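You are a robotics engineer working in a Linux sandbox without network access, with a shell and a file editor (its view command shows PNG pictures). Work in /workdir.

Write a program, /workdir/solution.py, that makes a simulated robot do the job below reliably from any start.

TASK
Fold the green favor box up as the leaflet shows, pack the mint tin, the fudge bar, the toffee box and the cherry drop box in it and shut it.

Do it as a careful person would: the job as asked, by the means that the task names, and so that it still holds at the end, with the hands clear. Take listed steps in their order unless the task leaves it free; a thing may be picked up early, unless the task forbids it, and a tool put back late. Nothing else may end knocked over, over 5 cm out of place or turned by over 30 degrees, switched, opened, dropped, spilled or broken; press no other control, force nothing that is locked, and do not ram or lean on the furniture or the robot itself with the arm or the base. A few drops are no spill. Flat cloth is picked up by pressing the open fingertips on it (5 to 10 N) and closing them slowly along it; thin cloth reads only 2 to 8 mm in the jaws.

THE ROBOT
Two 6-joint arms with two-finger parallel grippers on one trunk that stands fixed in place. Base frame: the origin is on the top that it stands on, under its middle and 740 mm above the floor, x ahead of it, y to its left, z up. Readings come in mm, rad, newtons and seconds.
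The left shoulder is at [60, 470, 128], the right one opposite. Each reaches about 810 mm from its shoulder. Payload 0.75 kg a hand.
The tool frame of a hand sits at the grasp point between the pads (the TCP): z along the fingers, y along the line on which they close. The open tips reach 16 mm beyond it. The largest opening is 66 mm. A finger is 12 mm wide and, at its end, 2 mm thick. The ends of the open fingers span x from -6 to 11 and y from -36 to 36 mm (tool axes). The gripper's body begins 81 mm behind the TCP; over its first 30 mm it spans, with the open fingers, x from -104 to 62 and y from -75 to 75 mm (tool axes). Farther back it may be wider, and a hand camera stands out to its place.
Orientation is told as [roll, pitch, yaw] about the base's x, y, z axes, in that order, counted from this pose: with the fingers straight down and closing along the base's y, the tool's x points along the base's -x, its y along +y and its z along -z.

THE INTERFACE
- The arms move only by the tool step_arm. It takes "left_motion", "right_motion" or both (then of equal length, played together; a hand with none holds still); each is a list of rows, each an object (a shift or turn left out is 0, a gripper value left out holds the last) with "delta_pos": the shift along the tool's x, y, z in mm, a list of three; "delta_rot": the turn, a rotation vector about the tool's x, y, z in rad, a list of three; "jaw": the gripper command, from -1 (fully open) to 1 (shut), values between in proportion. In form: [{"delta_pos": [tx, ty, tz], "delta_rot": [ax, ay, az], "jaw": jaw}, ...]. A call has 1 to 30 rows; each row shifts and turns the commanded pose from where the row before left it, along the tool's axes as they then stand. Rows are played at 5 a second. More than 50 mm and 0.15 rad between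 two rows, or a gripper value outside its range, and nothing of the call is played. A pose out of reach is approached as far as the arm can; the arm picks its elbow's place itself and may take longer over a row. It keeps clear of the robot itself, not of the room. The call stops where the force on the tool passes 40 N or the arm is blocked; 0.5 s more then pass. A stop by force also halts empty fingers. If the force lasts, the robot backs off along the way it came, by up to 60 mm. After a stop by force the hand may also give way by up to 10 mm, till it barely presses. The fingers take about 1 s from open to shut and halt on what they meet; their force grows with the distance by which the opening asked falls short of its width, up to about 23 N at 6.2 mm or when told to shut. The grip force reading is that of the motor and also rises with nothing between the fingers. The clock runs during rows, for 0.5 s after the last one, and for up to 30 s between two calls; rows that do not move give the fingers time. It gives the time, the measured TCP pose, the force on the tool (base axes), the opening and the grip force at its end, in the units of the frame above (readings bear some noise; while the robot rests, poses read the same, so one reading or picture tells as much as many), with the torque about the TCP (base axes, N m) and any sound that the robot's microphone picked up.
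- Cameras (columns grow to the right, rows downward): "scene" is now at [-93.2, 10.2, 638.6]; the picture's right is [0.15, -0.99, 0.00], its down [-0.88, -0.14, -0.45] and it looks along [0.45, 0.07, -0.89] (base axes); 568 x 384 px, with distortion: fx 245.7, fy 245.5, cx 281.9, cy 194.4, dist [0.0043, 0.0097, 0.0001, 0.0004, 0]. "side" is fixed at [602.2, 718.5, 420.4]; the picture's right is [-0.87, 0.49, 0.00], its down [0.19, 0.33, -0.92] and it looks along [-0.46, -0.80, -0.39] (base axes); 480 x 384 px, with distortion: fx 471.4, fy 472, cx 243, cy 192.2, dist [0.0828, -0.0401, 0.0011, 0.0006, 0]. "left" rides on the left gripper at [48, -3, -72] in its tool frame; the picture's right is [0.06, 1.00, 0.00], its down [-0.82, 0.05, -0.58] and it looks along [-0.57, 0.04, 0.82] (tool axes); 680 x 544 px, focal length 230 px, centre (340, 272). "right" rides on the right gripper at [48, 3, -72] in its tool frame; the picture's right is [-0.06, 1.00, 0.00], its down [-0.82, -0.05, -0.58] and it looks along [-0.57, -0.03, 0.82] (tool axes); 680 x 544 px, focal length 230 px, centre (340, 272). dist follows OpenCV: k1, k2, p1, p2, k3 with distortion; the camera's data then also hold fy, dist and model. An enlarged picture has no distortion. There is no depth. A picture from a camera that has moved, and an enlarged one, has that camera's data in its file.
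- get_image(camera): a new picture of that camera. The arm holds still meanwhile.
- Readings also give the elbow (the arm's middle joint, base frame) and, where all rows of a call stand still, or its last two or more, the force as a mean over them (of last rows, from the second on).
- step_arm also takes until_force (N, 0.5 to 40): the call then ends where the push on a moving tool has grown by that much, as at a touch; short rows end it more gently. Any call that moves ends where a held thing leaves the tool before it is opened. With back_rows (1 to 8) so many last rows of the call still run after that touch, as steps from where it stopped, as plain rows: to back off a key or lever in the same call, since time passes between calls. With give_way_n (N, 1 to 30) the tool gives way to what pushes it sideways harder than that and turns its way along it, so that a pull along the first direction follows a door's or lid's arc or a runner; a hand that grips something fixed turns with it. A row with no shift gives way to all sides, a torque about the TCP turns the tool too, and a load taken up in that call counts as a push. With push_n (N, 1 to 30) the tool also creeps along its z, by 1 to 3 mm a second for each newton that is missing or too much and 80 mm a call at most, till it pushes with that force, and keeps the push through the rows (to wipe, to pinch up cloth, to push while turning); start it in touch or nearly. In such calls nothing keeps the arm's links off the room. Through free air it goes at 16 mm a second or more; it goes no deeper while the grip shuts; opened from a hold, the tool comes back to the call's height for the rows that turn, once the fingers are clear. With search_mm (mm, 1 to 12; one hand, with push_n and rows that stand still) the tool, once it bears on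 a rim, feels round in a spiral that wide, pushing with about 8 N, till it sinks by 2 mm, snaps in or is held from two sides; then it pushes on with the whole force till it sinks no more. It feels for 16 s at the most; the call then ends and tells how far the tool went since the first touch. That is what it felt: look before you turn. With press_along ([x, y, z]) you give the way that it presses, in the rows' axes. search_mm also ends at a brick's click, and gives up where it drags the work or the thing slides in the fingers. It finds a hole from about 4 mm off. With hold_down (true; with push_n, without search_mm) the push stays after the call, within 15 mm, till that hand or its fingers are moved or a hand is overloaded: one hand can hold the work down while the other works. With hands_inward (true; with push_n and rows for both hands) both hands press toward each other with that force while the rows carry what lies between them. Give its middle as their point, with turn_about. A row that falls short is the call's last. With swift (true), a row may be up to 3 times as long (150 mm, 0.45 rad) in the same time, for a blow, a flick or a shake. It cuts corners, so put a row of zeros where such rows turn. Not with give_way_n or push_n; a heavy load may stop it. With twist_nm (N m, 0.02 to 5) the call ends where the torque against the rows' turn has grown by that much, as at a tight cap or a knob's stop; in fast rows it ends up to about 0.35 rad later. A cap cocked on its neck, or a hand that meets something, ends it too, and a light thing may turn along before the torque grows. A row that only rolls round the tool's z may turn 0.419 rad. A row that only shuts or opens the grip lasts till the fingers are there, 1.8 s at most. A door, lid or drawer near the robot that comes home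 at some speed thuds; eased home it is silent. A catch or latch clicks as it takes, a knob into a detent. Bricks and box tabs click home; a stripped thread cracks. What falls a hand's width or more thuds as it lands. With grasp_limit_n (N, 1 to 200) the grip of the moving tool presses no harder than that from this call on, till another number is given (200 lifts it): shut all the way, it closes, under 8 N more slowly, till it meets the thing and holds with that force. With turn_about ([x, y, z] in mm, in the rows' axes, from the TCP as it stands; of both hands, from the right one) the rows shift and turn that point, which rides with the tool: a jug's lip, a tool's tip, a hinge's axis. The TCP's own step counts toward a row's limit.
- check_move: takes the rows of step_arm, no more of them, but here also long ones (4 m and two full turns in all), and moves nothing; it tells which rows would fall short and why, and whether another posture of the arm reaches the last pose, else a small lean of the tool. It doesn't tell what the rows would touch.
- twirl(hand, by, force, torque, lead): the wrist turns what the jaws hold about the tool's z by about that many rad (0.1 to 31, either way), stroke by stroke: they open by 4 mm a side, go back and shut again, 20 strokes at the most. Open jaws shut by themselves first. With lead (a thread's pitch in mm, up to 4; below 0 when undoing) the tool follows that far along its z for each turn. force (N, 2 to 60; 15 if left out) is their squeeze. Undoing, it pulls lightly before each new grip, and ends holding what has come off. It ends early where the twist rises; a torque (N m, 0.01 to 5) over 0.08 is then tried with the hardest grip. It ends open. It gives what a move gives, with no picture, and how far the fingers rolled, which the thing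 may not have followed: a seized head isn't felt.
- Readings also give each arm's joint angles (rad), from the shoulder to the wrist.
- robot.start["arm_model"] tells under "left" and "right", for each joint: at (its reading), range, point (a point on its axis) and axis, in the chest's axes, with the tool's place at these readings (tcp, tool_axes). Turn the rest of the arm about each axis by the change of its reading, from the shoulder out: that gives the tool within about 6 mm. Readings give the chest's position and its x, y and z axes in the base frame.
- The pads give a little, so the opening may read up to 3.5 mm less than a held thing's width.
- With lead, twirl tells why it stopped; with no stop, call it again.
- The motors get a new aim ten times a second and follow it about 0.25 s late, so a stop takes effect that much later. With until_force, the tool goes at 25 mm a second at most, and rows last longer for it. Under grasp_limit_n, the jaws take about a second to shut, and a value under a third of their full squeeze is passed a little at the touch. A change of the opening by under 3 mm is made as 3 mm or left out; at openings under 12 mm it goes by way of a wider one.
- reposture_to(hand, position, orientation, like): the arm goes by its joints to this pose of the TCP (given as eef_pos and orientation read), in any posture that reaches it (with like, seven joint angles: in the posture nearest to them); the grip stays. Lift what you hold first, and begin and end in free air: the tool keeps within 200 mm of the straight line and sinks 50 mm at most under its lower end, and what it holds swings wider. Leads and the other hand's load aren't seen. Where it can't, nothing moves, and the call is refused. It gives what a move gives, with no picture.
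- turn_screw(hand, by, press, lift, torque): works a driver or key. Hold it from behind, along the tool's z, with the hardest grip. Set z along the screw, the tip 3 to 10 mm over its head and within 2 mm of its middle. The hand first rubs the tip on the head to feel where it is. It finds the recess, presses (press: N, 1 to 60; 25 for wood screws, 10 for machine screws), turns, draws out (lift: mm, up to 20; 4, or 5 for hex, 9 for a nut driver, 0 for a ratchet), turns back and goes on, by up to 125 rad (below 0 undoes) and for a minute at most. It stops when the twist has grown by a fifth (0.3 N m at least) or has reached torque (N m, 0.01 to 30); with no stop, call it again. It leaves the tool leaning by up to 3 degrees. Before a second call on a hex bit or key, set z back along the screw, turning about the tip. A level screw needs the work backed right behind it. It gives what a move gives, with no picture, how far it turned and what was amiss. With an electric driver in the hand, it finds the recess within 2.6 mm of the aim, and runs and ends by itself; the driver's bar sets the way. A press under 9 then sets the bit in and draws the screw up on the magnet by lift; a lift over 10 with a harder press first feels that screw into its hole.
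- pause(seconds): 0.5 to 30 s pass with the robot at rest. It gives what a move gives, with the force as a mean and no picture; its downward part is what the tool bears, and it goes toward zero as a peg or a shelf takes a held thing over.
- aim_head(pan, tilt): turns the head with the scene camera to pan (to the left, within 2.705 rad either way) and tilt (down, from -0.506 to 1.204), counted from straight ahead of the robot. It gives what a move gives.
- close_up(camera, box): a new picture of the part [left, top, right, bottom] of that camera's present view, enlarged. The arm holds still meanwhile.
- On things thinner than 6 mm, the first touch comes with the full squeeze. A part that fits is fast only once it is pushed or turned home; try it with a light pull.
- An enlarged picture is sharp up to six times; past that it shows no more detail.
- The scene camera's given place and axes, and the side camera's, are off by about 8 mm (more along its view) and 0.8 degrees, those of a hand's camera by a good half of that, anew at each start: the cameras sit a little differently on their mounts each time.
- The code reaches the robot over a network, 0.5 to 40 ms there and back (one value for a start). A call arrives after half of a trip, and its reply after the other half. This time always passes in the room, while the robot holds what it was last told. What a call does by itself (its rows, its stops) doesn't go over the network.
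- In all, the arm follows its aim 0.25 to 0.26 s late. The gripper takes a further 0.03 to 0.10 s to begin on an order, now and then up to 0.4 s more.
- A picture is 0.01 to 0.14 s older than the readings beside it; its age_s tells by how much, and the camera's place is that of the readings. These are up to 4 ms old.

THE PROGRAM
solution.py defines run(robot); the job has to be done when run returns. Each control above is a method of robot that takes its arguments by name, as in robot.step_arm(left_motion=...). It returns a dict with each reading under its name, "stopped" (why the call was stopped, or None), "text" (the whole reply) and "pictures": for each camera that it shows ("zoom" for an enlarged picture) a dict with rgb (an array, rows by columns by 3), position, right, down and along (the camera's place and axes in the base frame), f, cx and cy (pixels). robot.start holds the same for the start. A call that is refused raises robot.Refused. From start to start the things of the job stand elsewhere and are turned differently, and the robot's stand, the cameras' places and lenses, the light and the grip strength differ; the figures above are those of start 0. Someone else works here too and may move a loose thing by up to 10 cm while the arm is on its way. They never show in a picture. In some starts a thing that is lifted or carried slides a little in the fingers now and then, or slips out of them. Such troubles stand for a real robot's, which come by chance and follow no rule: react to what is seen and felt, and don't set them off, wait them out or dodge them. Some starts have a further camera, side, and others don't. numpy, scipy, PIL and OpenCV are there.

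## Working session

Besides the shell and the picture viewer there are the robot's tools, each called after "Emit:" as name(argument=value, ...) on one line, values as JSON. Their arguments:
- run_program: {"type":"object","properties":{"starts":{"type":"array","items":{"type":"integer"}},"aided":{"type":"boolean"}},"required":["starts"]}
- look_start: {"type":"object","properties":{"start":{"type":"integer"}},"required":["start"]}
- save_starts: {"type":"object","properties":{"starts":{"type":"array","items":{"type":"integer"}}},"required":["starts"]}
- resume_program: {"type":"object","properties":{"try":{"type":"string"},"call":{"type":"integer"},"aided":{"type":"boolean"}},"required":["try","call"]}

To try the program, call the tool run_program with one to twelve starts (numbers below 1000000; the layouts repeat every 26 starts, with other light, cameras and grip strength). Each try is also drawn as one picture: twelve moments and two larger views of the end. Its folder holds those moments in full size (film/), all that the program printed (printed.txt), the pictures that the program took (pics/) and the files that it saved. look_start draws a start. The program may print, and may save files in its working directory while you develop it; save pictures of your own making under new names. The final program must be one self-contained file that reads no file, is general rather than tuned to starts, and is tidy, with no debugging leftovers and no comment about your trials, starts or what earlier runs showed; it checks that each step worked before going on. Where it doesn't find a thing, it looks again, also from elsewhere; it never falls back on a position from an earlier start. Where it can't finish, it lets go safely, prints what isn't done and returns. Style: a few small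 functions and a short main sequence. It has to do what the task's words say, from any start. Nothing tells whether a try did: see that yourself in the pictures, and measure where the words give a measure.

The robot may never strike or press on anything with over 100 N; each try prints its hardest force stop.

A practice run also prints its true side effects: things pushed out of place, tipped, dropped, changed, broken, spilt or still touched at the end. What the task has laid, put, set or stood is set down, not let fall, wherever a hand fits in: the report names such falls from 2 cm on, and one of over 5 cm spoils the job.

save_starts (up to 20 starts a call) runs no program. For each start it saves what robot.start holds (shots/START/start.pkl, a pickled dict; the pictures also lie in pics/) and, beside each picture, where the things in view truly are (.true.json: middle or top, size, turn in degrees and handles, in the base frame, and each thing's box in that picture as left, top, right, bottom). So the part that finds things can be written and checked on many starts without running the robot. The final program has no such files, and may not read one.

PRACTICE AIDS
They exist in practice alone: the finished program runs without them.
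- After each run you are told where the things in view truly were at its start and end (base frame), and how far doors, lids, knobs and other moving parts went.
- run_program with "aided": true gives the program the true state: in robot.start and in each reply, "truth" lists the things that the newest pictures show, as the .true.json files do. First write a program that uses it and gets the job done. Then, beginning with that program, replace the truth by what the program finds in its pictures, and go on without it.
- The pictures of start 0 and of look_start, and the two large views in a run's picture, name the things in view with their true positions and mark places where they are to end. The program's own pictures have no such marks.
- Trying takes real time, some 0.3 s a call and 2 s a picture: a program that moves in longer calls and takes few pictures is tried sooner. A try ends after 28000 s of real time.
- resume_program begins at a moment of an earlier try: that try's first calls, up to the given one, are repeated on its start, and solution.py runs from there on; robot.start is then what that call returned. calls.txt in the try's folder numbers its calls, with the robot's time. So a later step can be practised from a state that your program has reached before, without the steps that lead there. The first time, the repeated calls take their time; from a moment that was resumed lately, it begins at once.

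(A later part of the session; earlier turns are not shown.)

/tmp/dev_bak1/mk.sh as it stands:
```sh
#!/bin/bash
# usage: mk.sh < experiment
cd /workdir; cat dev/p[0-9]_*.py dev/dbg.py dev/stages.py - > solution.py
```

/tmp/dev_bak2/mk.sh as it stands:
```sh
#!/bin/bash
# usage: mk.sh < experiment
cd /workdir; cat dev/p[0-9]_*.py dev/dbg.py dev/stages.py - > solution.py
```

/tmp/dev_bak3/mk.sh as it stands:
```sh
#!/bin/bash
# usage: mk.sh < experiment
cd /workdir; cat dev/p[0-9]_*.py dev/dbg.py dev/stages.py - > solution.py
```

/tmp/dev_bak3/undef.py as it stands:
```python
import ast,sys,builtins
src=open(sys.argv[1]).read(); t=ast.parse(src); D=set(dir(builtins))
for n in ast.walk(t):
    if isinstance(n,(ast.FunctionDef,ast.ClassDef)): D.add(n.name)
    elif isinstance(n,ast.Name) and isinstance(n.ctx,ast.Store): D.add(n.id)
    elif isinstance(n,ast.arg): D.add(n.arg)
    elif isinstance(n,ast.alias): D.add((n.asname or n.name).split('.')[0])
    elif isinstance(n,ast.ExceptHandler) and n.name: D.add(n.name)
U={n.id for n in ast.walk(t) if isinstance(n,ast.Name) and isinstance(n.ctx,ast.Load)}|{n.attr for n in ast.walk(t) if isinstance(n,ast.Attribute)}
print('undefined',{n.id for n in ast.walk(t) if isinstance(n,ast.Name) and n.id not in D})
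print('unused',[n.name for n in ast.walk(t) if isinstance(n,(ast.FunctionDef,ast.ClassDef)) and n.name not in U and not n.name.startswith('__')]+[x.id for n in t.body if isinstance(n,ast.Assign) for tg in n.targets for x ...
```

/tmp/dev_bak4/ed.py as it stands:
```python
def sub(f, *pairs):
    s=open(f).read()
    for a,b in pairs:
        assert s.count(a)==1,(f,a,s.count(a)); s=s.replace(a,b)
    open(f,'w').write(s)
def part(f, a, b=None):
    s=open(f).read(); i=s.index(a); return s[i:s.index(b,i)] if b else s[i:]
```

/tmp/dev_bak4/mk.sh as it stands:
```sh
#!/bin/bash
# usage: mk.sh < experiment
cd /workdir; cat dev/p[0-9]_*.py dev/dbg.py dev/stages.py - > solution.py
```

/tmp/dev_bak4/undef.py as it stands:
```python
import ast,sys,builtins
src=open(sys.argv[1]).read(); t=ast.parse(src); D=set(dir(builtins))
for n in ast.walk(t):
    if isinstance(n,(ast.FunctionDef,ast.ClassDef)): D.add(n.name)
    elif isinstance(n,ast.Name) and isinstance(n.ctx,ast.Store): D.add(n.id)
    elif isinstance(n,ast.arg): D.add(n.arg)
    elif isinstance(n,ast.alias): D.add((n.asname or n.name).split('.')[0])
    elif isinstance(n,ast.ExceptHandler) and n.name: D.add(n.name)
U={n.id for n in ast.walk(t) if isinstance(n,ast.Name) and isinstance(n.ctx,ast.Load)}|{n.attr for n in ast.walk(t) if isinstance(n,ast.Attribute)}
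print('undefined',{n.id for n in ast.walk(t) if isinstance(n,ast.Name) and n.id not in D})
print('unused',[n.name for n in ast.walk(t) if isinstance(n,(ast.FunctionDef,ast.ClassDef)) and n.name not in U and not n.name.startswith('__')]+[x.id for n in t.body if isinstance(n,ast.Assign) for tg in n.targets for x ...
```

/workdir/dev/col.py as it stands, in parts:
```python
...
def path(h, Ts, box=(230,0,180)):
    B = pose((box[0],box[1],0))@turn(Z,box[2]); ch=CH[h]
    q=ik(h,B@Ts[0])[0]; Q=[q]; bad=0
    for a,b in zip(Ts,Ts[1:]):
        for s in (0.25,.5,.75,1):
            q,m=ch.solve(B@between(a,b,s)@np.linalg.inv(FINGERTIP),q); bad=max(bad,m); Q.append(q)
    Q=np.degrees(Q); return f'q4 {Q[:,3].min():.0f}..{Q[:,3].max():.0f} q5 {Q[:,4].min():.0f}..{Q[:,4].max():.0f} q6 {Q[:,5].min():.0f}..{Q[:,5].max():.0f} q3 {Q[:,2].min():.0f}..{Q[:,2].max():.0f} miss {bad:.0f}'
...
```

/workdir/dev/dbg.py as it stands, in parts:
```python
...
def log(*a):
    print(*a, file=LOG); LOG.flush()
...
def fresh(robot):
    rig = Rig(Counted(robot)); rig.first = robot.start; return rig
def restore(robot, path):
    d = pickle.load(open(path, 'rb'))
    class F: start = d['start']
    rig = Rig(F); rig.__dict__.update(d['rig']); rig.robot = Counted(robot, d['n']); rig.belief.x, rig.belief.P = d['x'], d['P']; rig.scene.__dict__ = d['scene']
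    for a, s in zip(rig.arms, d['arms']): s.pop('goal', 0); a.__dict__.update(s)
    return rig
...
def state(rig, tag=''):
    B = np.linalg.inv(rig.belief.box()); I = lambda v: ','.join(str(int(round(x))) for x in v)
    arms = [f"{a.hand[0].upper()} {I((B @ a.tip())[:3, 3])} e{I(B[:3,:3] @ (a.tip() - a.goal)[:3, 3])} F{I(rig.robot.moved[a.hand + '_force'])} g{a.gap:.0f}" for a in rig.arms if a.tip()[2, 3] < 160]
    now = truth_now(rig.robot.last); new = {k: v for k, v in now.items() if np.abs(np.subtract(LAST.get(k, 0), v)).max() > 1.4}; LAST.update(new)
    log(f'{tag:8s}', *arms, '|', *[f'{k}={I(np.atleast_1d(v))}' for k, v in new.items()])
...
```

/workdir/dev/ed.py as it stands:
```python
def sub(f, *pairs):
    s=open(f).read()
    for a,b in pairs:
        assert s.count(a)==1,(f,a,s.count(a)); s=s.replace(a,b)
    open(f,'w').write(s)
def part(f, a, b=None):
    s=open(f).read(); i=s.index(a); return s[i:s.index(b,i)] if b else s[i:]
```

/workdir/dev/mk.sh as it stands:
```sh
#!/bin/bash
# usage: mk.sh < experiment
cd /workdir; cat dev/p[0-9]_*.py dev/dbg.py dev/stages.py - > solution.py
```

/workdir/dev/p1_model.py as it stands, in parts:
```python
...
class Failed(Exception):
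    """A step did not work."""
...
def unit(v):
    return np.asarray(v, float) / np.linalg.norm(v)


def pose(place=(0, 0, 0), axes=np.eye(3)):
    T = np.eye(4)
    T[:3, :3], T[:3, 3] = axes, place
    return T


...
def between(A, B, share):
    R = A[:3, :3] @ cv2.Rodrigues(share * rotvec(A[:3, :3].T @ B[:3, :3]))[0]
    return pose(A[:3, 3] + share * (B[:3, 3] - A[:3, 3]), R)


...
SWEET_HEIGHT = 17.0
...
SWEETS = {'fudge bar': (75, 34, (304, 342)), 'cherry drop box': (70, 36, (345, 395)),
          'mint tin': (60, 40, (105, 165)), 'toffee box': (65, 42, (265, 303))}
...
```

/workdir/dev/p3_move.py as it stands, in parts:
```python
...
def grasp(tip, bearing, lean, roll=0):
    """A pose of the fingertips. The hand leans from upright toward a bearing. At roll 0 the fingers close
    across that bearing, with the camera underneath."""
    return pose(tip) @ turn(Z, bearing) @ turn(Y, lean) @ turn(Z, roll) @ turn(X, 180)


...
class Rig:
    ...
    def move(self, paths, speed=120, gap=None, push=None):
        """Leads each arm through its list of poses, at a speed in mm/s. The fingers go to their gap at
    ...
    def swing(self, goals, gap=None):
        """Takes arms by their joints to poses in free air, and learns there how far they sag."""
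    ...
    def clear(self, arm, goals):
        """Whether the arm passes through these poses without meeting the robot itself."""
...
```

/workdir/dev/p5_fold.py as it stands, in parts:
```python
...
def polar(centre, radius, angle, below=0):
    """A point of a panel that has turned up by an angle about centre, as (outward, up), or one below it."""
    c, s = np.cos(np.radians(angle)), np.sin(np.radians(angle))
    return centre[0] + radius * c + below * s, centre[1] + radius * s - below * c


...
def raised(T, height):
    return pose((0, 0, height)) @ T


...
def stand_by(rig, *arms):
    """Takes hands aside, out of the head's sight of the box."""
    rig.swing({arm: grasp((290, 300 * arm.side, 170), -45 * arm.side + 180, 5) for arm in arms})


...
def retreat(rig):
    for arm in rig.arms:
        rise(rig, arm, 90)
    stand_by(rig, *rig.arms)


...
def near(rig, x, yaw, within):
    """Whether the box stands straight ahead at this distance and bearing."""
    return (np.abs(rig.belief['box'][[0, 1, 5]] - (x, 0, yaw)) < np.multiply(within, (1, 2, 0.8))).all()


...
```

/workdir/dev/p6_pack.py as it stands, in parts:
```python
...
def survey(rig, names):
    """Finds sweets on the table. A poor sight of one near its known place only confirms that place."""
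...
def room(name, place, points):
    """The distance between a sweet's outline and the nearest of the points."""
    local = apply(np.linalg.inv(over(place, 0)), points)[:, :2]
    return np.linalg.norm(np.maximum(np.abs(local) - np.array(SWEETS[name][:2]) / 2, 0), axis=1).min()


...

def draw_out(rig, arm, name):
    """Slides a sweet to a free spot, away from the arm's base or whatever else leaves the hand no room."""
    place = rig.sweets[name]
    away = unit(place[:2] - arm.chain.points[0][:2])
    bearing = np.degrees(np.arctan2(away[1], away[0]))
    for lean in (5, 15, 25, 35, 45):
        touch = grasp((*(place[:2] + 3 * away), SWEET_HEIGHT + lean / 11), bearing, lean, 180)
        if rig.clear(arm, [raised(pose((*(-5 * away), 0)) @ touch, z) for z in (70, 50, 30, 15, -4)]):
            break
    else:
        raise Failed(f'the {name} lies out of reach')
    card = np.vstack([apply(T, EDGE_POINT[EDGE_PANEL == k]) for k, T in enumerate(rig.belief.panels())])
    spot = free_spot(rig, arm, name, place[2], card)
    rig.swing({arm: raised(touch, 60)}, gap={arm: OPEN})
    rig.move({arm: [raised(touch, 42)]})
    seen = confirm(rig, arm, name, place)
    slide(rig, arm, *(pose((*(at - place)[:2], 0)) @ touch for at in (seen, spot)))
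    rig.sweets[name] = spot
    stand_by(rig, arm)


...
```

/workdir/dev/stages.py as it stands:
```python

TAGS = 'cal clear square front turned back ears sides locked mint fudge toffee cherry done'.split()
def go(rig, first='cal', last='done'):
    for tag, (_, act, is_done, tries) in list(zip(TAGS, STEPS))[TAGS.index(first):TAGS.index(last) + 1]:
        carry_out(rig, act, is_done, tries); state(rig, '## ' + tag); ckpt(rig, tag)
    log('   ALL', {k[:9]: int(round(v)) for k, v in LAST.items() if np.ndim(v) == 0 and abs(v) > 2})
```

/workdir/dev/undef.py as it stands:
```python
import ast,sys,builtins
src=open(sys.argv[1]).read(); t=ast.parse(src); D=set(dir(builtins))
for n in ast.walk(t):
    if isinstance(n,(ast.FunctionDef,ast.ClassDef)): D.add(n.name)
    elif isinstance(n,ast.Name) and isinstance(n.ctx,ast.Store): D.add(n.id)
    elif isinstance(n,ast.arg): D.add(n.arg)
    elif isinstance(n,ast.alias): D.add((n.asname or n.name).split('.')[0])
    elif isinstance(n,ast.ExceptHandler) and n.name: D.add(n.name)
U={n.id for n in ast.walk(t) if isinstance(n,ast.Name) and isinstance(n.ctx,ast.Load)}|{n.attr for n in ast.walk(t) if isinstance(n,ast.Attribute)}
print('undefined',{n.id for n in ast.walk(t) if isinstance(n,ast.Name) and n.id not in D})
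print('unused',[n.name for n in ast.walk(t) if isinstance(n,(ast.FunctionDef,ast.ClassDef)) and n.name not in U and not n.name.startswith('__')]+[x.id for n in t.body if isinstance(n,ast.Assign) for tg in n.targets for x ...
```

View /workdir/tmp/v.png

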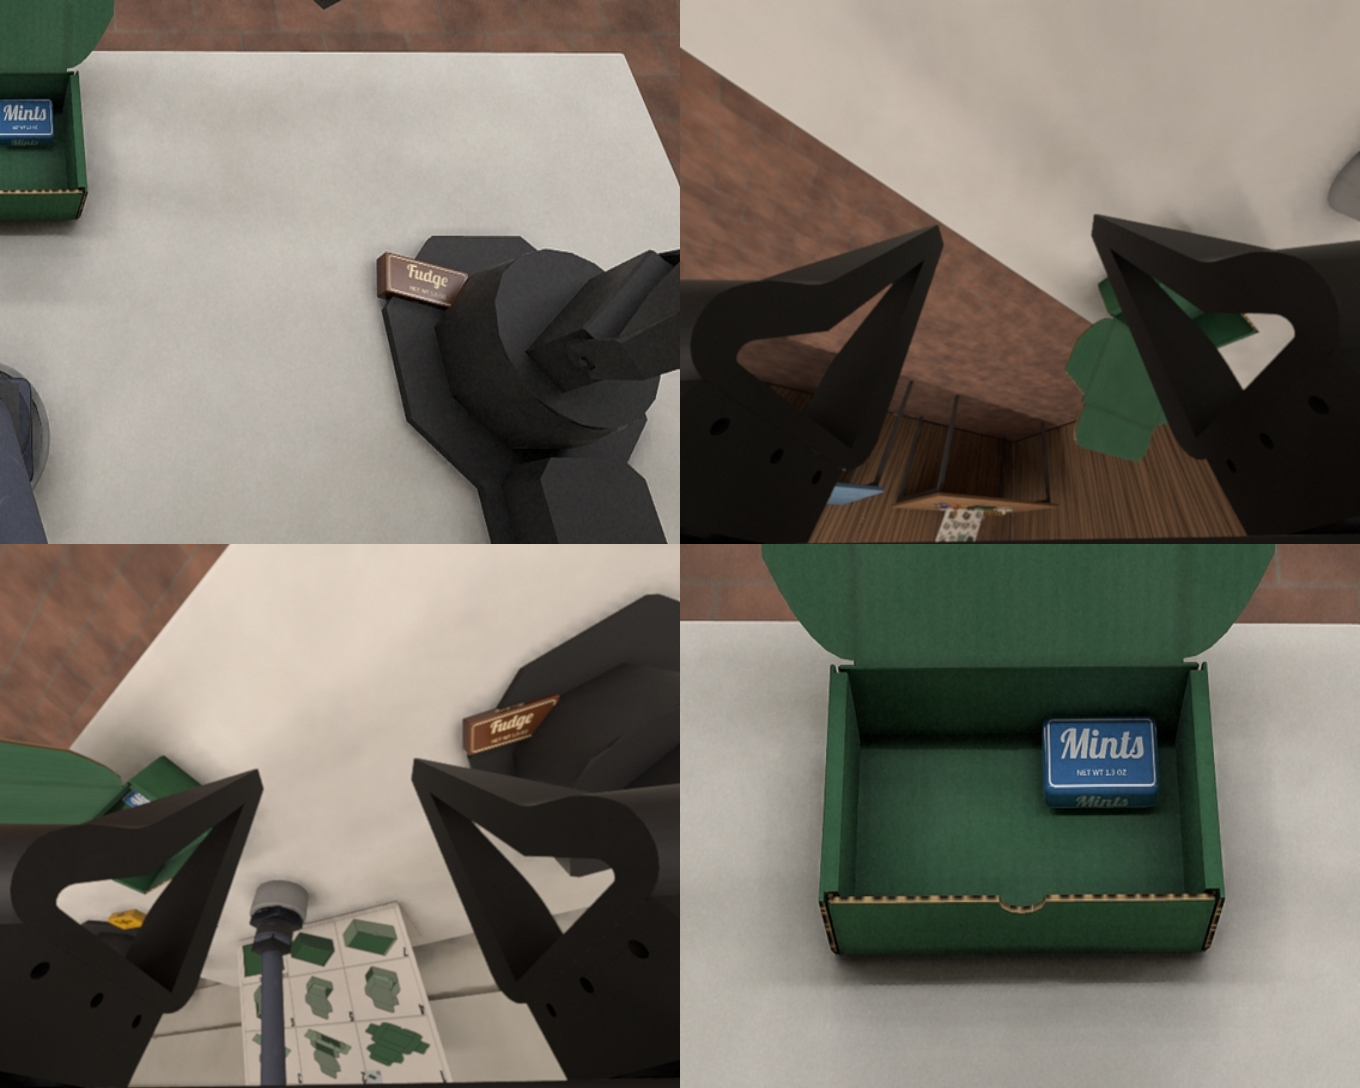

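```bash
cd /workdir && cat > tmp/exp_reach.py <<'E'
def experiment(robot):
    rig = fresh(robot); arm = rig.right
    log('range', np.degrees(arm.chain.range).T, 'base', arm.chain.points[0])
    stand_by(rig, *rig.arms)
    base = arm.chain.points[0][:2]
    for ang in (55, 90):
      for r in (140, 125, 110, 95, 80):
        out = []
        for off in (0, 45, -45, 80, -80):
            res = ''
            for lean in (5, 15, 25, 35, 45, 55, 65):
                p = base + polar((0, 0), r, ang)
                touch = grasp((*p, SWEET_HEIGHT + lean / 11), ang + off, lean, 180)
                try:
                    ok = rig.clear(arm, [raised(touch, z) for z in (70, 50, 30, 15, -4)])
                    res += 'Y' if ok else 'c'
                    if not ok and off == 0 and lean == 25: log('    ', rig.reply['text'][:400])
                except Failed:
                    res += '.'
            out.append(f'{off}:{res}')
        log(ang, r, *out)
E
dev/mk.sh < tmp/exp_reach.py; grep -n "def polar" -A4 dev/p*.py
```

```text
dev/p5_fold.py:8:def polar(centre, radius, angle, below=0):
dev/p5_fold.py-9-    """A point of a panel that has turned up by an angle about centre, as (outward, up), or one below it."""
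dev/p5_fold.py-10-    c, s = np.cos(np.radians(angle)), np.sin(np.radians(angle))
dev/p5_fold.py-11-    return centre[0] + radius * c + below * s, centre[1] + radius * s - below * c
dev/p5_fold.py-12-
```

Emit:
run_program(starts=[68], aided=true)

```text
start 68: the program ran to its end; ended at 21 s after 351 calls; force stops 0; side effects: none; picture: runs/078_start68/film.png
truly, at the start (base frame, mm): green favor box middle [208.0, -30.0, 2.0], turned 90.0 degrees; mint tin middle [233.0, -315.0, 9.0], turned -48.0 degrees; green favor box inside top [204.0, -30.0, 3.0], turned 90.0 degrees; fudge bar middle [142.0, -334.0, 9.0], turned -105.0 degrees; toffee box middle [117.0, 328.0, 9.0], turned -106.0 degrees; cherry drop box middle [78.0, 213.0, 9.0], turned -122.0 degrees; green favor box right front ear middle [287.0, 84.0, 2.0], turned to -0.0 degrees (shut 90.0, open 0.0); green favor box right wall top middle [207.0, 120.0, 2.0], turned to 0.0 degrees (shut 90.0, open 0.0); green favor box right outer wall middle [208.0, 90.0, 2.0], turned to -0.0 degrees (shut 90.0, open 0.0); green favor box right inner wall middle [207.0, 149.0, 2.0], turned to 0.0 degrees (shut 90.0, open 0.0); green favor box front wall middle [289.0, -29.0, 2.0], turned to 0.0 degrees (shut 90.0, open 0.0); green favor box left front ear middle [288.0, -143.0, 2.0], turned to -0.0 degrees (shut 90.0, open 0.0); green favor box left inner wall middle [210.0, -209.0, 2.0], turned to 0.0 degrees (shut 90.0, open 0.0); green favor box left wall top middle [209.0, -180.0, 2.0], turned to 0.0 degrees (shut 90.0, open 0.0); green favor box left outer wall middle [209.0, -150.0, 2.0], turned to -0.0 degrees (shut 90.0, open 0.0); green favor box right back ear middle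 [128.0, 83.0, 2.0], turned to 0.0 degrees (shut 90.0, open 0.0)
truly, at the end (base frame, mm): green favor box middle [208.0, -30.0, 2.0], turned 90.0 degrees; mint tin middle [233.0, -315.0, 9.0], turned -48.0 degrees; green favor box inside top [204.0, -30.0, 3.0], turned 90.0 degrees; fudge bar middle [142.0, -334.0, 9.0], turned -105.0 degrees; toffee box middle [117.0, 328.0, 9.0], turned -106.0 degrees; cherry drop box middle [78.0, 213.0, 9.0], turned -122.0 degrees; green favor box left inner wall middle [210.0, -209.0, 2.0], turned to 0.0 degrees (shut 90.0, open 0.0); green favor box left wall top middle [209.0, -180.0, 2.0], turned to 0.0 degrees (shut 90.0, open 0.0); green favor box left front ear middle [288.0, -143.0, 2.0], turned to -0.0 degrees (shut 90.0, open 0.0); green favor box right inner wall middle [207.0, 149.0, 2.0], turned to 0.0 degrees (shut 90.0, open 0.0); green favor box left outer wall middle [209.0, -150.0, 2.0], turned to -0.0 degrees (shut 90.0, open 0.0); green favor box right wall top middle [207.0, 120.0, 2.0], turned to 0.0 degrees (shut 90.0, open 0.0); green favor box right front ear middle [287.0, 84.0, 2.0], turned to -0.0 degrees (shut 90.0, open 0.0); green favor box right outer wall middle [208.0, 90.0, 2.0], turned to -0.0 degrees (shut 90.0, open 0.0); green favor box left back ear middle [130.0, -144.0, 2.0], turned to 0.0 degrees (shut 90.0, open 0.0); green favor box right back ear middle [128.0, 83.0, 2.0], turned to 0.0 degrees (shut 90.0, open 0.0)
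truly, parts that move: green favor box right front ear turns from 90 (shut) to 0 (open) degrees: -0 at the start, -0 to -0 on the way, -0 at the end; green favor box right wall top turns from 90 (shut) to 0 (open) degrees: 0 at the start, 0 to 0 on the way, 0 at the end; green favor box right outer wall turns from 90 (shut) to 0 (open) degrees: -0 at the start, -0 to -0 on the way, -0 at the end; green favor box right inner wall turns from 90 (shut) to 0 (open) degrees: 0 at the start, 0 to 0 on the way, 0 at the end; green favor box front wall turns from 90 (shut) to 0 (open) degrees: 0 at the start, 0 to 0 on the way, 0 at the end; green favor box left front ear turns from 90 (shut) to 0 (open) degrees: -0 at the start, -0 to -0 on the way, -0 at the end; green favor box left inner wall turns from 90 (shut) to 0 (open) degrees: 0 at the start, 0 to 0 on the way, 0 at the end; green favor box left wall top turns from 90 (shut) to 0 (open) degrees: 0 at the start, 0 to 0 on the way, 0 at the end
```

```bash
cd /workdir && cut -c1-500 runs/078_start68/log.txt
```

```text
range [[-175. -104.    2. -175. -105. -175.]
 [ 175.   70.  178.  175.  126.  175.]] base [  60.  -470.1   79.8]
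55 140 0:YYYYYYY 45:cYYYYYY -45:cccccYY 80:ccccccc -80:ccccccc
55 125 0:cYYYYYY 45:ccccccc -45:ccccccc 80:ccccccc -80:ccccccc
     right hand would fall short: row 9, 10, 11, 12 (row 9: the arm would meet the robot's body; short by 14.0 mm and 0.0 rad; another posture of the arm reaches the last pose)
55 110 0:ccccccc 45:ccccccc -45:ccccccc 80:ccccccc -80:ccccccc
     right hand would fall short: row 9, 10, 11, 12 (row 9: the arm would meet the robot's body; short by 18.0 mm and 0.0 rad; no clear posture reaches the last pose from here)
55 95 0:ccccccc 45:ccccccc -45:ccccccc 80:ccccccc -80:ccccccc
     right hand would fall short: row 8, 9, 10, 11, 12 (row 8: the arm would meet the robot's body; short by 5.0 mm and 0.017 rad; no clear posture reaches the last pose from here)
55 80 0:ccccccc 45:ccccccc -45:ccccccc 80:ccccccc -80:ccccccc
90 140 0:YYYYYYY 45:cccYYYY -45:ccYYYYY 80:ccccccc -80:ccccccc
90 125 0:YYYYYYY 45:ccccccc -45:cccYYYY 80:ccccccc -80:ccccccc
     right hand would fall short: row 9, 10, 11, 12 (row 9: the arm would meet the robot's body; short by 19.0 mm and 0.0 rad; another posture of the arm reaches the last pose)
90 110 0:ccccccc 45:ccccccc -45:ccccccc 80:ccccccc -80:ccccccc
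     right hand would fall short: row 8, 9, 10, 11, 12 (row 8: the arm would meet the robot's body; short by 8.0 mm and 0.035 rad; no clear posture reaches the last pose from here)
90 95 0:ccccccc 45:ccccccc -45:ccccccc 80:ccccccc -80:ccccccc
     right hand would fall short: row 8, 9, 10, 11, 12 (row 8: the arm would meet the robot's body; short by 12.0 mm and 0.052 rad; no clear posture reaches the last pose from here)
90 80 0:ccccccc 45:ccccccc -45:ccccccc 80:ccccccc -80:ccccccc
```

```bash
cd /workdir && grep -n "^SWEETS" -A8 dev/p*.py | cut -c1-170; python3 - <<'E'
import sys; sys.path.insert(0,'dev')
from ed import sub
sub('dev/p6_pack.py',
('''def draw_out(rig, arm, name):
    """Slides a sweet to a free spot, away from the arm's base or whatever else leaves the hand no room."""
    place = rig.sweets[name]
    away = unit(place[:2] - arm.chain.points[0][:2])
    bearing = np.degrees(np.arctan2(away[1], away[0]))
    for lean in (5, 15, 25, 35, 45):
        touch = grasp((*(place[:2] + 3 * away), SWEET_HEIGHT + lean / 11), bearing, lean, 180)
        if rig.clear(arm, [raised(pose((*(-5 * away), 0)) @ touch, z) for z in (70, 50, 30, 15, -4)]):
            break
    else:
        raise Failed(f'the {name} lies out of reach')
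''','''def touch_on(rig, arm, name):
    """A pose of the fingertips on a sweet: at its middle, or toward its outer end if the arm's base is too near."""
    middle, base = rig.sweets[name][:2], arm.chain.points[0][:2]
    half = np.array(polar((0, 0), SWEETS[name][0] / 2, rig.sweets[name][2]))
    for share in (0, 0.35, 0.7):
        point = middle + share * half * np.sign(half @ (middle - base))
        away = unit(point - base)
        bearing = np.degrees(np.arctan2(away[1], away[0]))
        for lean in (5, 15, 25, 35, 45):
            touch = grasp((*(point + 3 * away), SWEET_HEIGHT + lean / 11), bearing, lean, 180)
            if rig.clear(arm, [raised(pose((*(-5 * away), 0)) @ touch, z) for z in (70, 50, 30, 15, -4)]):
                log('touch', share, lean)
                return touch
    raise Failed(f'the {name} lies out of reach')


def draw_out(rig, arm, name):
    """Slides a sweet to a free spot, away from the arm's base or whatever else leaves the hand no room."""
    place, touch = rig.sweets[name], touch_on(rig, arm, name)
'''))
E
grep CKPT runs/077_start68/log.txt; cat dev/final.py | head -40
```

```text
dev/p1_model.py:155:SWEETS = {'fudge bar': (75, 34, (304, 342)), 'cherry drop box': (70, 36, (345, 395)),
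dev/p1_model.py-156-          'mint tin': (60, 40, (105, 165)), 'toffee box': (65, 42, (265, 303))}
dev/p1_model.py-157-
dev/p1_model.py-158-
dev/p1_model.py-159-def sweet_corners(name, place, heights=(0, SWEET_HEIGHT)):
dev/p1_model.py-160-    """The corners of a sweet whose place is x, y and the bearing of its length."""
dev/p1_model.py-161-    length, width, _ = SWEETS[name]
dev/p1_model.py-162-    corners = [(x * length / 2, y * width / 2, z) for z in heights for x in (1, -1) for y in (1, -1)]
dev/p1_model.py-163-    return apply(pose((*place[:2], 0)) @ turn(Z, place[2]), corners)
CKPT cal call 24 t 29.5
CKPT clear call 86 t 94.4
CKPT square call 101 t 111.5
CKPT front call 129 t 195.2
CKPT turned call 138 t 218.1
CKPT back call 170 t 280.7
CKPT ears call 218 t 382.1
CKPT sides call 277 t 482.5
CKPT locked call 291 t 515.0
CKPT mint call 327 t 548.9
CKPT fudge call 398 t 609.6
import ast, glob, re, sys
DEV = {'log', 'state', 'full', 'snap', 'ckpt', 'versus', 'tabs'}
src = ''.join(open(f).read() for f in sorted(glob.glob('/workdir/dev/p[0-9]_*.py')))
lines = src.split('\n')
cuts = [n for n in ast.walk(ast.parse(src)) if isinstance(n, ast.Expr) and isinstance(n.value, ast.Call)
        and isinstance(n.value.func, ast.Name) and n.value.func.id in DEV]
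for n in sorted(cuts, key=lambda n: (-n.lineno, -n.col_offset)):
    assert n.lineno == n.end_lineno
    l = lines[n.lineno - 1]
    head, tail = l[:n.col_offset], l[n.end_col_offset:]
    if head.strip():
        lines[n.lineno - 1] = head.rstrip().rstrip(';') + tail
    elif tail.strip():
        lines[n.lineno - 1] = head + tail.lstrip('; ')
    else:
        del lines[n.lineno - 1]
out = '\n'.join(lines).replace('share = view.fit_box((8, 4, 2))', 'view.fit_box((8, 4, 2))')
ast.parse(out)
open(sys.argv[1] if len(sys.argv) > 1 else '/workdir/solution.py', 'w').write(out)
for k, l in enumerate(out.split('\n'), 1):
    if len(l) > 120: print(k, len(l), l.strip()[:90])
print(out.count('\n'), 'lines')
```

```bash
cd /workdir && cat > tmp/exp.py <<'E'
def experiment(robot):
    rig = restore(robot, '/workdir/runs/077_start68/ck_mint.pkl'); arm = rig.right
    survey(rig, ['fudge bar']); p = rig.sweets['fudge bar']
    d = np.array(polar((0, 0), 1, p[2])); d *= np.sign(d @ (p[:2] - arm.chain.points[0][:2])); b = np.degrees(np.arctan2(d[1], d[0]))
    a, e = (grasp((*(p[:2] + s * d), 9), b, 15, 180) for s in (55, -12))
    rig.swing({arm: raised(a, 60)}, gap={arm: 16}); rig.move({arm: [a, e]}, speed=50); state(rig, 'pushed')
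    rig.move({arm: [raised(between(e, a, .2), 0), raised(a, 60)]}); retreat(rig)
    go(rig, 'fudge', 'fudge')
E
dev/mk.sh < tmp/exp.py
```

```text
(no output)
```

Emit:
resume_program(try="077_start68", call=327, aided=true)

```text
start 68: the program ran to its end; ended at 637 s after 95 calls; force stops 0; side effects: none; picture: runs/079_start68/film.png
truly, at the start (base frame, mm): green favor box middle [208.0, -30.0, 2.0], turned 90.0 degrees; mint tin middle [233.0, -315.0, 9.0], turned -48.0 degrees; green favor box inside top [204.0, -30.0, 3.0], turned 90.0 degrees; fudge bar middle [142.0, -334.0, 9.0], turned -105.0 degrees; toffee box middle [117.0, 328.0, 9.0], turned -106.0 degrees; cherry drop box middle [78.0, 213.0, 9.0], turned -122.0 degrees; green favor box right front ear middle [287.0, 84.0, 2.0], turned to -0.0 degrees (shut 90.0, open 0.0); green favor box right wall top middle [207.0, 120.0, 2.0], turned to 0.0 degrees (shut 90.0, open 0.0); green favor box right outer wall middle [208.0, 90.0, 2.0], turned to -0.0 degrees (shut 90.0, open 0.0); green favor box right inner wall middle [207.0, 149.0, 2.0], turned to 0.0 degrees (shut 90.0, open 0.0); green favor box front wall middle [289.0, -29.0, 2.0], turned to 0.0 degrees (shut 90.0, open 0.0); green favor box left front ear middle [288.0, -143.0, 2.0], turned to -0.0 degrees (shut 90.0, open 0.0); green favor box left inner wall middle [210.0, -209.0, 2.0], turned to 0.0 degrees (shut 90.0, open 0.0); green favor box left wall top middle [209.0, -180.0, 2.0], turned to 0.0 degrees (shut 90.0, open 0.0); green favor box left outer wall middle [209.0, -150.0, 2.0], turned to -0.0 degrees (shut 90.0, open 0.0); green favor box right back ear middle [128.0, 83.0, 2.0], turned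 to 0.0 degrees (shut 90.0, open 0.0)
truly, at the end (base frame, mm): green favor box middle [233.0, 5.0, 2.0], turned -90.0 degrees; mint tin middle [266.0, -39.0, 12.0], turned -90.0 degrees; green favor box inside top [237.0, 5.0, 3.0], turned -90.0 degrees; fudge bar middle [269.0, 40.0, 12.0], turned -90.0 degrees; toffee box middle [117.0, 328.0, 9.0], turned -106.0 degrees; cherry drop box middle [25.0, 264.0, 9.0], turned -87.0 degrees; green favor box right lid wing middle [326.0, -96.0, 93.0], turned to -1.1 degrees (shut 90.0, open 0.0); green favor box left lid wing middle [324.0, 106.0, 93.0], turned to 0.1 degrees (shut 90.0, open 0.0); green favor box right wall top middle [234.0, -86.0, 55.0], turned to 88.9 degrees (shut 90.0, open 0.0); green favor box left wall top middle [233.0, 95.0, 55.0], turned to 87.9 degrees (shut 90.0, open 0.0); green favor box right back ear middle [265.0, -85.0, 27.0], turned to 89.5 degrees (shut 90.0, open 0.0); green favor box left back ear middle [263.0, 95.0, 27.0], turned to 89.5 degrees (shut 90.0, open 0.0); green favor box right outer wall middle [234.0, -89.0, 28.0], turned to 89.5 degrees (shut 90.0, open 0.0); green favor box left outer wall middle [233.0, 98.0, 28.0], turned to 89.5 degrees (shut 90.0, open 0.0); green favor box right inner wall middle [234.0, -82.0, 29.0], turned to 90.4 degrees (shut 90.0, open 0.0); green favor box left inner wall middle [233.0, 91.0, 29.0], turned to 91.3 degrees (shut 90.0, open 0.0)
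truly, parts that move: green favor box right front ear turns from 90 (shut) to 0 (open) degrees: -0 at the start, -73 to 157.2 on the way, 89.5 at the end; green favor box right wall top turns from 90 (shut) to 0 (open) degrees: 0 at the start, 0 to 98.6 on the way, 88.9 at the end; green favor box right outer wall turns from 90 (shut) to 0 (open) degrees: -0 at the start, -0 to 90.5 on the way, 89.5 at the end; green favor box right inner wall turns from 90 (shut) to 0 (open) degrees: 0 at the start, 0 to 109.7 on the way, 90.4 at the end; green favor box front wall turns from 90 (shut) to 0 (open) degrees: 0 at the start, 0 to 159.2 on the way, 89.5 at the end; green favor box left front ear turns from 90 (shut) to 0 (open) degrees: -0 at the start, -73 to 155.4 on the way, 89.5 at the end; green favor box left inner wall turns from 90 (shut) to 0 (open) degrees: 0 at the start, 0 to 109 on the way, 91.3 at the end; green favor box left wall top turns from 90 (shut) to 0 (open) degrees: 0 at the start, 0 to 98.7 on the way, 87.9 at the end
Trouble: the fudge bar had to be drawn clear first
```

```bash
cd /workdir && cut -c1-200 runs/079_start68/log.txt | head -50
```

```text
  survey fudge 0.95 [ 137.2 -334.6   74.4] err [-4.8 -0.6 -0.6]
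pushed   R 95,347,8 e0,1,-1 F1,5,-2 g16 | box=233,5,2,-180,0 mint =266,-39,12,-90 fudge=128,-386,9,-105 toffe=117,328,9,-106 cherr=25,264,9,-87 top-=88 front ear+=90 outer+=90 back ear-=90 outer-=90 t
  survey fudge 0.97 [ 119.  -390.1   73.8] err [-9.  -4.1 -1.2]
touch 0.35 25
  hover fudge 0.98 [ 122.  -388.3   74.7] err [-6.  -2.3 -0.3]
pressed  L -1,-287,152 e-3,3,2 F-2,1,-1 g66 R 102,375,21 e0,1,1 F-1,0,15 g16 |
pressed  L -1,-287,152 e-3,3,2 F0,1,0 g66 R 95,361,21 e1,0,2 F1,-1,22 g16 | fudge=135,-372,8,-105
pressed  L -1,-287,152 e-3,3,2 F-2,1,0 g66 R 88,349,21 e1,1,2 F-4,-8,12 g16 | fudge=142,-360,8,-106
pressed  L -1,-287,152 e-3,3,2 F-2,0,0 g66 R 80,336,21 e1,0,3 F-4,-8,10 g16 | fudge=150,-347,8,-106
pressed  L -1,-287,152 e-3,3,2 F-1,1,0 g66 R 72,323,21 e0,0,3 F-4,-8,9 g16 | fudge=158,-334,8,-106
pressed  L -1,-287,152 e-3,3,2 F-1,0,1 g66 R 65,310,21 e1,0,2 F-4,-7,10 g16 | fudge=165,-321,8,-106 back ear+=90
pressed  L -1,-287,152 e-3,3,2 F-2,1,0 g66 R 57,296,20 e0,-2,3 F4,3,23 g16 | fudge=173,-307,8,-106
drawn    L -1,-287,152 e-3,3,2 F-1,1,0 g66 R 50,285,21 e1,-1,4 F-3,-8,9 g16 | fudge=180,-295,8,-106
TROUBLE the fudge bar had to be drawn clear first
trouble  L -1,-287,152 e-3,3,2 F-2,1,-1 g66 |
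look [97.6] 0.53 [ 230.3    0.  -180.1] {'lid': -40}
  in box fudge bar 0
   at None
NOT DONE
  survey fudge 0.96 [ 175.5 -297.3   74.4] err [-4.5 -2.3  0.4]
  hover fudge 0.97 [ 175.  -298.    73.7] err [-5.  -3.  -0.3]
  hover fudge 0.97 [ 174.6 -297.7   73.1] err [-5.4 -2.7 -0.9]
gripped  R 56,298,5 e1,0,-1 F0,0,9 g33 |
  in hand fudge 0.9 [238.1  38.3  91.4] err [-1.9 -2.7  0.4]
along -1.7
down     R -8,-35,11 e0,0,2 F0,2,2 g33 | fudge=240,40,17,-89 back=89 front=90 lid=-43
shoved   R -16,-38,12 e0,-1,3 F-4,-9,0 g0 | fudge=269,40,11,-90
look [96.2] 0.58 [ 230.5    0.1 -180.2] {'lid': -39}
  in box fudge bar 0.89
   at [-36.7 -35.  270. ]
## fudge |
CKPT fudge call 422 t 636.4
   ALL {'top-': 88, 'front ear': 90, 'outer+': 90, 'back ear-': 90, 'outer-': 90, 'top+': 89, 'inner+': 90, 'inner-': 91, 'back ear+': 90, 'back': 89, 'front': 90, 'lid': -43}
```

```bash
cd /workdir && python3 dev/final.py && python3 dev/undef.py solution.py && cp solution.py /tmp/final_v5.py
```

```text
1646 lines
undefined set()
unused ['run']
```

Emit:
run_program(starts=[79,80,81,82,83,84,85,86,87,88,89,90])

```text
start 79: the program ran to its end; ended at 20 s after 19 calls; force stops 0; side effects: none; picture: runs/080_start79/film.png
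truly, at the start (base frame, mm): green favor box middle [223.0, -14.0, 2.0], turned 79.0 degrees; mint tin middle [277.0, -246.0, 9.0], turned 25.0 degrees; green favor box inside top [219.0, -13.0, 3.0], turned 79.0 degrees; fudge bar middle [107.0, -317.0, 9.0], turned -98.0 degrees; toffee box middle [136.0, 320.0, 9.0], turned 153.0 degrees; cherry drop box middle [288.0, 280.0, 9.0], turned 132.0 degrees; green favor box right front ear middle [323.0, 82.0, 2.0], turned to -0.0 degrees (shut 90.0, open 0.0); green favor box right inner wall middle [258.0, 162.0, 2.0], turned to 0.0 degrees (shut 90.0, open 0.0); green favor box right wall top middle [253.0, 133.0, 2.0], turned to 0.0 degrees (shut 90.0, open 0.0); green favor box right outer wall middle [247.0, 104.0, 2.0], turned to -0.0 degrees (shut 90.0, open 0.0); green favor box left front ear middle [278.0, -140.0, 2.0], turned to -0.0 degrees (shut 90.0, open 0.0); green favor box front wall middle [301.0, -29.0, 2.0], turned to 0.0 degrees (shut 90.0, open 0.0); green favor box left outer wall middle [199.0, -131.0, 2.0], turned to -0.0 degrees (shut 90.0, open 0.0); green favor box left wall top middle [193.0, -160.0, 2.0], turned to 0.0 degrees (shut 90.0, open 0.0); green favor box right back ear middle [168.0, 113.0, 2.0], turned to 0.0 degrees (shut 90.0, open 0.0); green favor box left inner wall middle [187.0, -189.0, 2.0], turned to 0.0 degrees (shut 90.0, open 0.0)
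truly, at the end (base frame, mm): green favor box middle [223.0, -14.0, 2.0], turned 79.0 degrees; mint tin middle [277.0, -246.0, 9.0], turned 25.0 degrees; green favor box inside top [219.0, -13.0, 3.0], turned 79.0 degrees; fudge bar middle [107.0, -317.0, 9.0], turned -98.0 degrees; toffee box middle [136.0, 320.0, 9.0], turned 153.0 degrees; cherry drop box middle [288.0, 280.0, 9.0], turned 132.0 degrees; green favor box right inner wall middle [258.0, 162.0, 2.0], turned to 0.0 degrees (shut 90.0, open 0.0); green favor box left inner wall middle [187.0, -189.0, 2.0], turned to 0.0 degrees (shut 90.0, open 0.0); green favor box left front ear middle [278.0, -140.0, 2.0], turned to -0.0 degrees (shut 90.0, open 0.0); green favor box left wall top middle [193.0, -160.0, 2.0], turned to 0.0 degrees (shut 90.0, open 0.0); green favor box right wall top middle [253.0, 133.0, 2.0], turned to 0.0 degrees (shut 90.0, open 0.0); green favor box left outer wall middle [199.0, -131.0, 2.0], turned to -0.0 degrees (shut 90.0, open 0.0); green favor box right outer wall middle [247.0, 104.0, 2.0], turned to -0.0 degrees (shut 90.0, open 0.0); green favor box right front ear middle [323.0, 82.0, 2.0], turned to -0.0 degrees (shut 90.0, open 0.0); green favor box right back ear middle [168.0, 113.0, 2.0], turned to 0.0 degrees (shut 90.0, open 0.0); green favor box left back ear middle [123.0, -109.0, 2.0], turned to 0.0 degrees (shut 90.0, open 0.0)
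truly, parts that move: green favor box right front ear turns from 90 (shut) to 0 (open) degrees: -0 at the start, -0 to -0 on the way, -0 at the end; green favor box right inner wall turns from 90 (shut) to 0 (open) degrees: 0 at the start, 0 to 0 on the way, 0 at the end; green favor box right wall top turns from 90 (shut) to 0 (open) degrees: 0 at the start, 0 to 0 on the way, 0 at the end; green favor box right outer wall turns from 90 (shut) to 0 (open) degrees: -0 at the start, -0 to -0 on the way, -0 at the end; green favor box left front ear turns from 90 (shut) to 0 (open) degrees: -0 at the start, -0 to -0 on the way, -0 at the end; green favor box front wall turns from 90 (shut) to 0 (open) degrees: 0 at the start, 0 to 0 on the way, 0 at the end; green favor box left outer wall turns from 90 (shut) to 0 (open) degrees: -0 at the start, -0 to -0 on the way, -0 at the end; green favor box left wall top turns from 90 (shut) to 0 (open) degrees: 0 at the start, 0 to 0 on the way, 0 at the end
Trouble: the flat box is not in sight
Trouble: the flat box is not in sight
Stopped: no success in 2 tries. Not done: find the box; make room on the table; lay the box to the edge; fold the front wall; turn the box round; fold the back wall; fold the ears; fold the side walls; lock the tabs; pack the mint tin; pack the fudge bar; pack the toffee box; pack the cherry drop box; shut the lid

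start 80: the program ran to its end; ended at 786 s after 524 calls; force stops 0; side effects: none; picture: runs/080_start80/film.png
truly, at the start (base frame, mm): green favor box middle [178.0, 5.0, 2.0], turned 67.0 degrees; mint tin middle [254.0, -356.0, 9.0], turned 57.0 degrees; green favor box inside top [174.0, 6.0, 3.0], turned 67.0 degrees; fudge bar middle [26.0, -249.0, 9.0], turned 147.0 degrees; toffee box middle [162.0, 310.0, 9.0], turned 91.0 degrees; cherry drop box middle [306.0, 250.0, 9.0], turned 17.0 degrees; green favor box right front ear middle [295.0, 78.0, 2.0], turned to -0.0 degrees (shut 90.0, open 0.0); green favor box right wall top middle [236.0, 143.0, 2.0], turned to 0.0 degrees (shut 90.0, open 0.0); green favor box right inner wall middle [248.0, 170.0, 2.0], turned to 0.0 degrees (shut 90.0, open 0.0); green favor box right outer wall middle [225.0, 115.0, 2.0], turned to -0.0 degrees (shut 90.0, open 0.0); green favor box front wall middle [252.0, -26.0, 2.0], turned to 0.0 degrees (shut 90.0, open 0.0); green favor box right back ear middle [149.0, 140.0, 2.0], turned to 0.0 degrees (shut 90.0, open 0.0); green favor box left front ear middle [207.0, -130.0, 2.0], turned to -0.0 degrees (shut 90.0, open 0.0); green favor box back wall middle [104.0, 36.0, 2.0], turned to -0.0 degrees (shut 90.0, open 0.0); green favor box left outer wall middle [131.0, -106.0, 2.0], turned to -0.0 degrees (shut 90.0, open 0.0); green favor box left wall top middle [119.0, -133.0, 2.0], turned to 0.0 degrees (shut 90.0, open 0.0)
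truly, at the end (base frame, mm): green favor box middle [231.0, 4.0, 2.0], turned -93.0 degrees; mint tin middle [260.0, -44.0, 12.0], turned 87.0 degrees; green favor box inside top [235.0, 4.0, 3.0], turned -93.0 degrees; fudge bar middle [268.0, 38.0, 12.0], turned 87.0 degrees; toffee box middle [224.0, 47.0, 12.0], turned 88.0 degrees; cherry drop box middle [216.0, -33.0, 12.0], turned 88.0 degrees; green favor box left wall top middle [236.0, 94.0, 55.0], turned to 88.4 degrees (shut 90.0, open 0.0); green favor box right wall top middle [226.0, -86.0, 55.0], turned to 88.8 degrees (shut 90.0, open 0.0); green favor box left outer wall middle [236.0, 97.0, 28.0], turned to 89.5 degrees (shut 90.0, open 0.0); green favor box left back ear middle [266.0, 92.0, 26.0], turned to 89.5 degrees (shut 90.0, open 0.0); green favor box right back ear middle [256.0, -88.0, 26.0], turned to 89.5 degrees (shut 90.0, open 0.0); green favor box left inner wall middle [236.0, 90.0, 29.0], turned to 90.9 degrees (shut 90.0, open 0.0); green favor box left lid wing middle [235.0, 86.0, 33.0], turned to 88.8 degrees (shut 90.0, open 0.0); green favor box right outer wall middle [226.0, -89.0, 28.0], turned to 89.5 degrees (shut 90.0, open 0.0); green favor box left front ear middle [205.0, 96.0, 27.0], turned to 89.5 degrees (shut 90.0, open 0.0); green favor box right inner wall middle [226.0, -82.0, 29.0], turned to 90.5 degrees (shut 90.0, open 0.0)
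truly, parts that move: green favor box right front ear turns from 90 (shut) to 0 (open) degrees: -0 at the start, -36.7 to 155.4 on the way, 89.5 at the end; green favor box right wall top turns from 90 (shut) to 0 (open) degrees: 0 at the start, 0 to 98.6 on the way, 88.8 at the end; green favor box right inner wall turns from 90 (shut) to 0 (open) degrees: 0 at the start, 0 to 109.9 on the way, 90.5 at the end; green favor box right outer wall turns from 90 (shut) to 0 (open) degrees: -0 at the start, -0 to 90.5 on the way, 89.5 at the end; green favor box front wall turns from 90 (shut) to 0 (open) degrees: 0 at the start, 0 to 148.8 on the way, 89 at the end; green favor box right back ear turns from 90 (shut) to 0 (open) degrees: 0 at the start, -68.4 to 151.8 on the way, 89.5 at the end; green favor box left front ear turns from 90 (shut) to 0 (open) degrees: -0 at the start, -36.7 to 154.9 on the way, 89.5 at the end; green favor box back wall turns from 90 (shut) to 0 (open) degrees: -0 at the start, -0.4 to 157.9 on the way, 91.4 at the end
Trouble: the toffee box is not where it was
Trouble: the toffee box had to be drawn clear first
The box is folded, packed and shut.

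start 81: the program ran to its end; ended at 20 s after 19 calls; force stops 0; side effects: none; picture: runs/080_start81/film.png
truly, at the start (base frame, mm): green favor box middle [242.0, -32.0, 2.0], turned 100.0 degrees; mint tin middle [195.0, -305.0, 9.0], turned -110.0 degrees; green favor box inside top [238.0, -33.0, 3.0], turned 100.0 degrees; fudge bar middle [255.0, -413.0, 9.0], turned 9.0 degrees; toffee box middle [164.0, 260.0, 9.0], turned -3.0 degrees; cherry drop box middle [268.0, 266.0, 9.0], turned 169.0 degrees; green favor box right front ear middle [300.0, 94.0, 2.0], turned to -0.0 degrees (shut 90.0, open 0.0); green favor box front wall middle [321.0, -18.0, 2.0], turned to 0.0 degrees (shut 90.0, open 0.0); green favor box right outer wall middle [221.0, 86.0, 2.0], turned to -0.0 degrees (shut 90.0, open 0.0); green favor box right wall top middle [216.0, 116.0, 2.0], turned to 0.0 degrees (shut 90.0, open 0.0); green favor box right inner wall middle [211.0, 145.0, 2.0], turned to 0.0 degrees (shut 90.0, open 0.0); green favor box left front ear middle [339.0, -130.0, 2.0], turned to -0.0 degrees (shut 90.0, open 0.0); green favor box left wall top middle [268.0, -179.0, 2.0], turned to 0.0 degrees (shut 90.0, open 0.0); green favor box left outer wall middle [262.0, -150.0, 2.0], turned to -0.0 degrees (shut 90.0, open 0.0); green favor box left inner wall middle [273.0, -208.0, 2.0], turned to 0.0 degrees (shut 90.0, open 0.0); green favor box left back ear middle [183.0, -157.0, 2.0], turned to 0.0 degrees (shut 90.0, open 0.0)
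truly, at the end (base frame, mm): green favor box middle [242.0, -32.0, 2.0], turned 100.0 degrees; mint tin middle [195.0, -305.0, 9.0], turned -110.0 degrees; green favor box inside top [238.0, -33.0, 3.0], turned 100.0 degrees; fudge bar middle [255.0, -413.0, 9.0], turned 9.0 degrees; toffee box middle [164.0, 260.0, 9.0], turned -3.0 degrees; cherry drop box middle [268.0, 266.0, 9.0], turned 169.0 degrees; green favor box left inner wall middle [273.0, -208.0, 2.0], turned to 0.0 degrees (shut 90.0, open 0.0); green favor box left wall top middle [268.0, -179.0, 2.0], turned to 0.0 degrees (shut 90.0, open 0.0); green favor box left outer wall middle [262.0, -150.0, 2.0], turned to -0.0 degrees (shut 90.0, open 0.0); green favor box right inner wall middle [211.0, 145.0, 2.0], turned to 0.0 degrees (shut 90.0, open 0.0); green favor box left front ear middle [339.0, -130.0, 2.0], turned to -0.0 degrees (shut 90.0, open 0.0); green favor box left back ear middle [183.0, -157.0, 2.0], turned to 0.0 degrees (shut 90.0, open 0.0); green favor box right wall top middle [216.0, 116.0, 2.0], turned to 0.0 degrees (shut 90.0, open 0.0); green favor box right front ear middle [300.0, 94.0, 2.0], turned to -0.0 degrees (shut 90.0, open 0.0); green favor box right outer wall middle [221.0, 86.0, 2.0], turned to -0.0 degrees (shut 90.0, open 0.0); green favor box left lid wing middle [101.0, -159.0, 2.0], turned to 0.0 degrees (shut 90.0, open 0.0)
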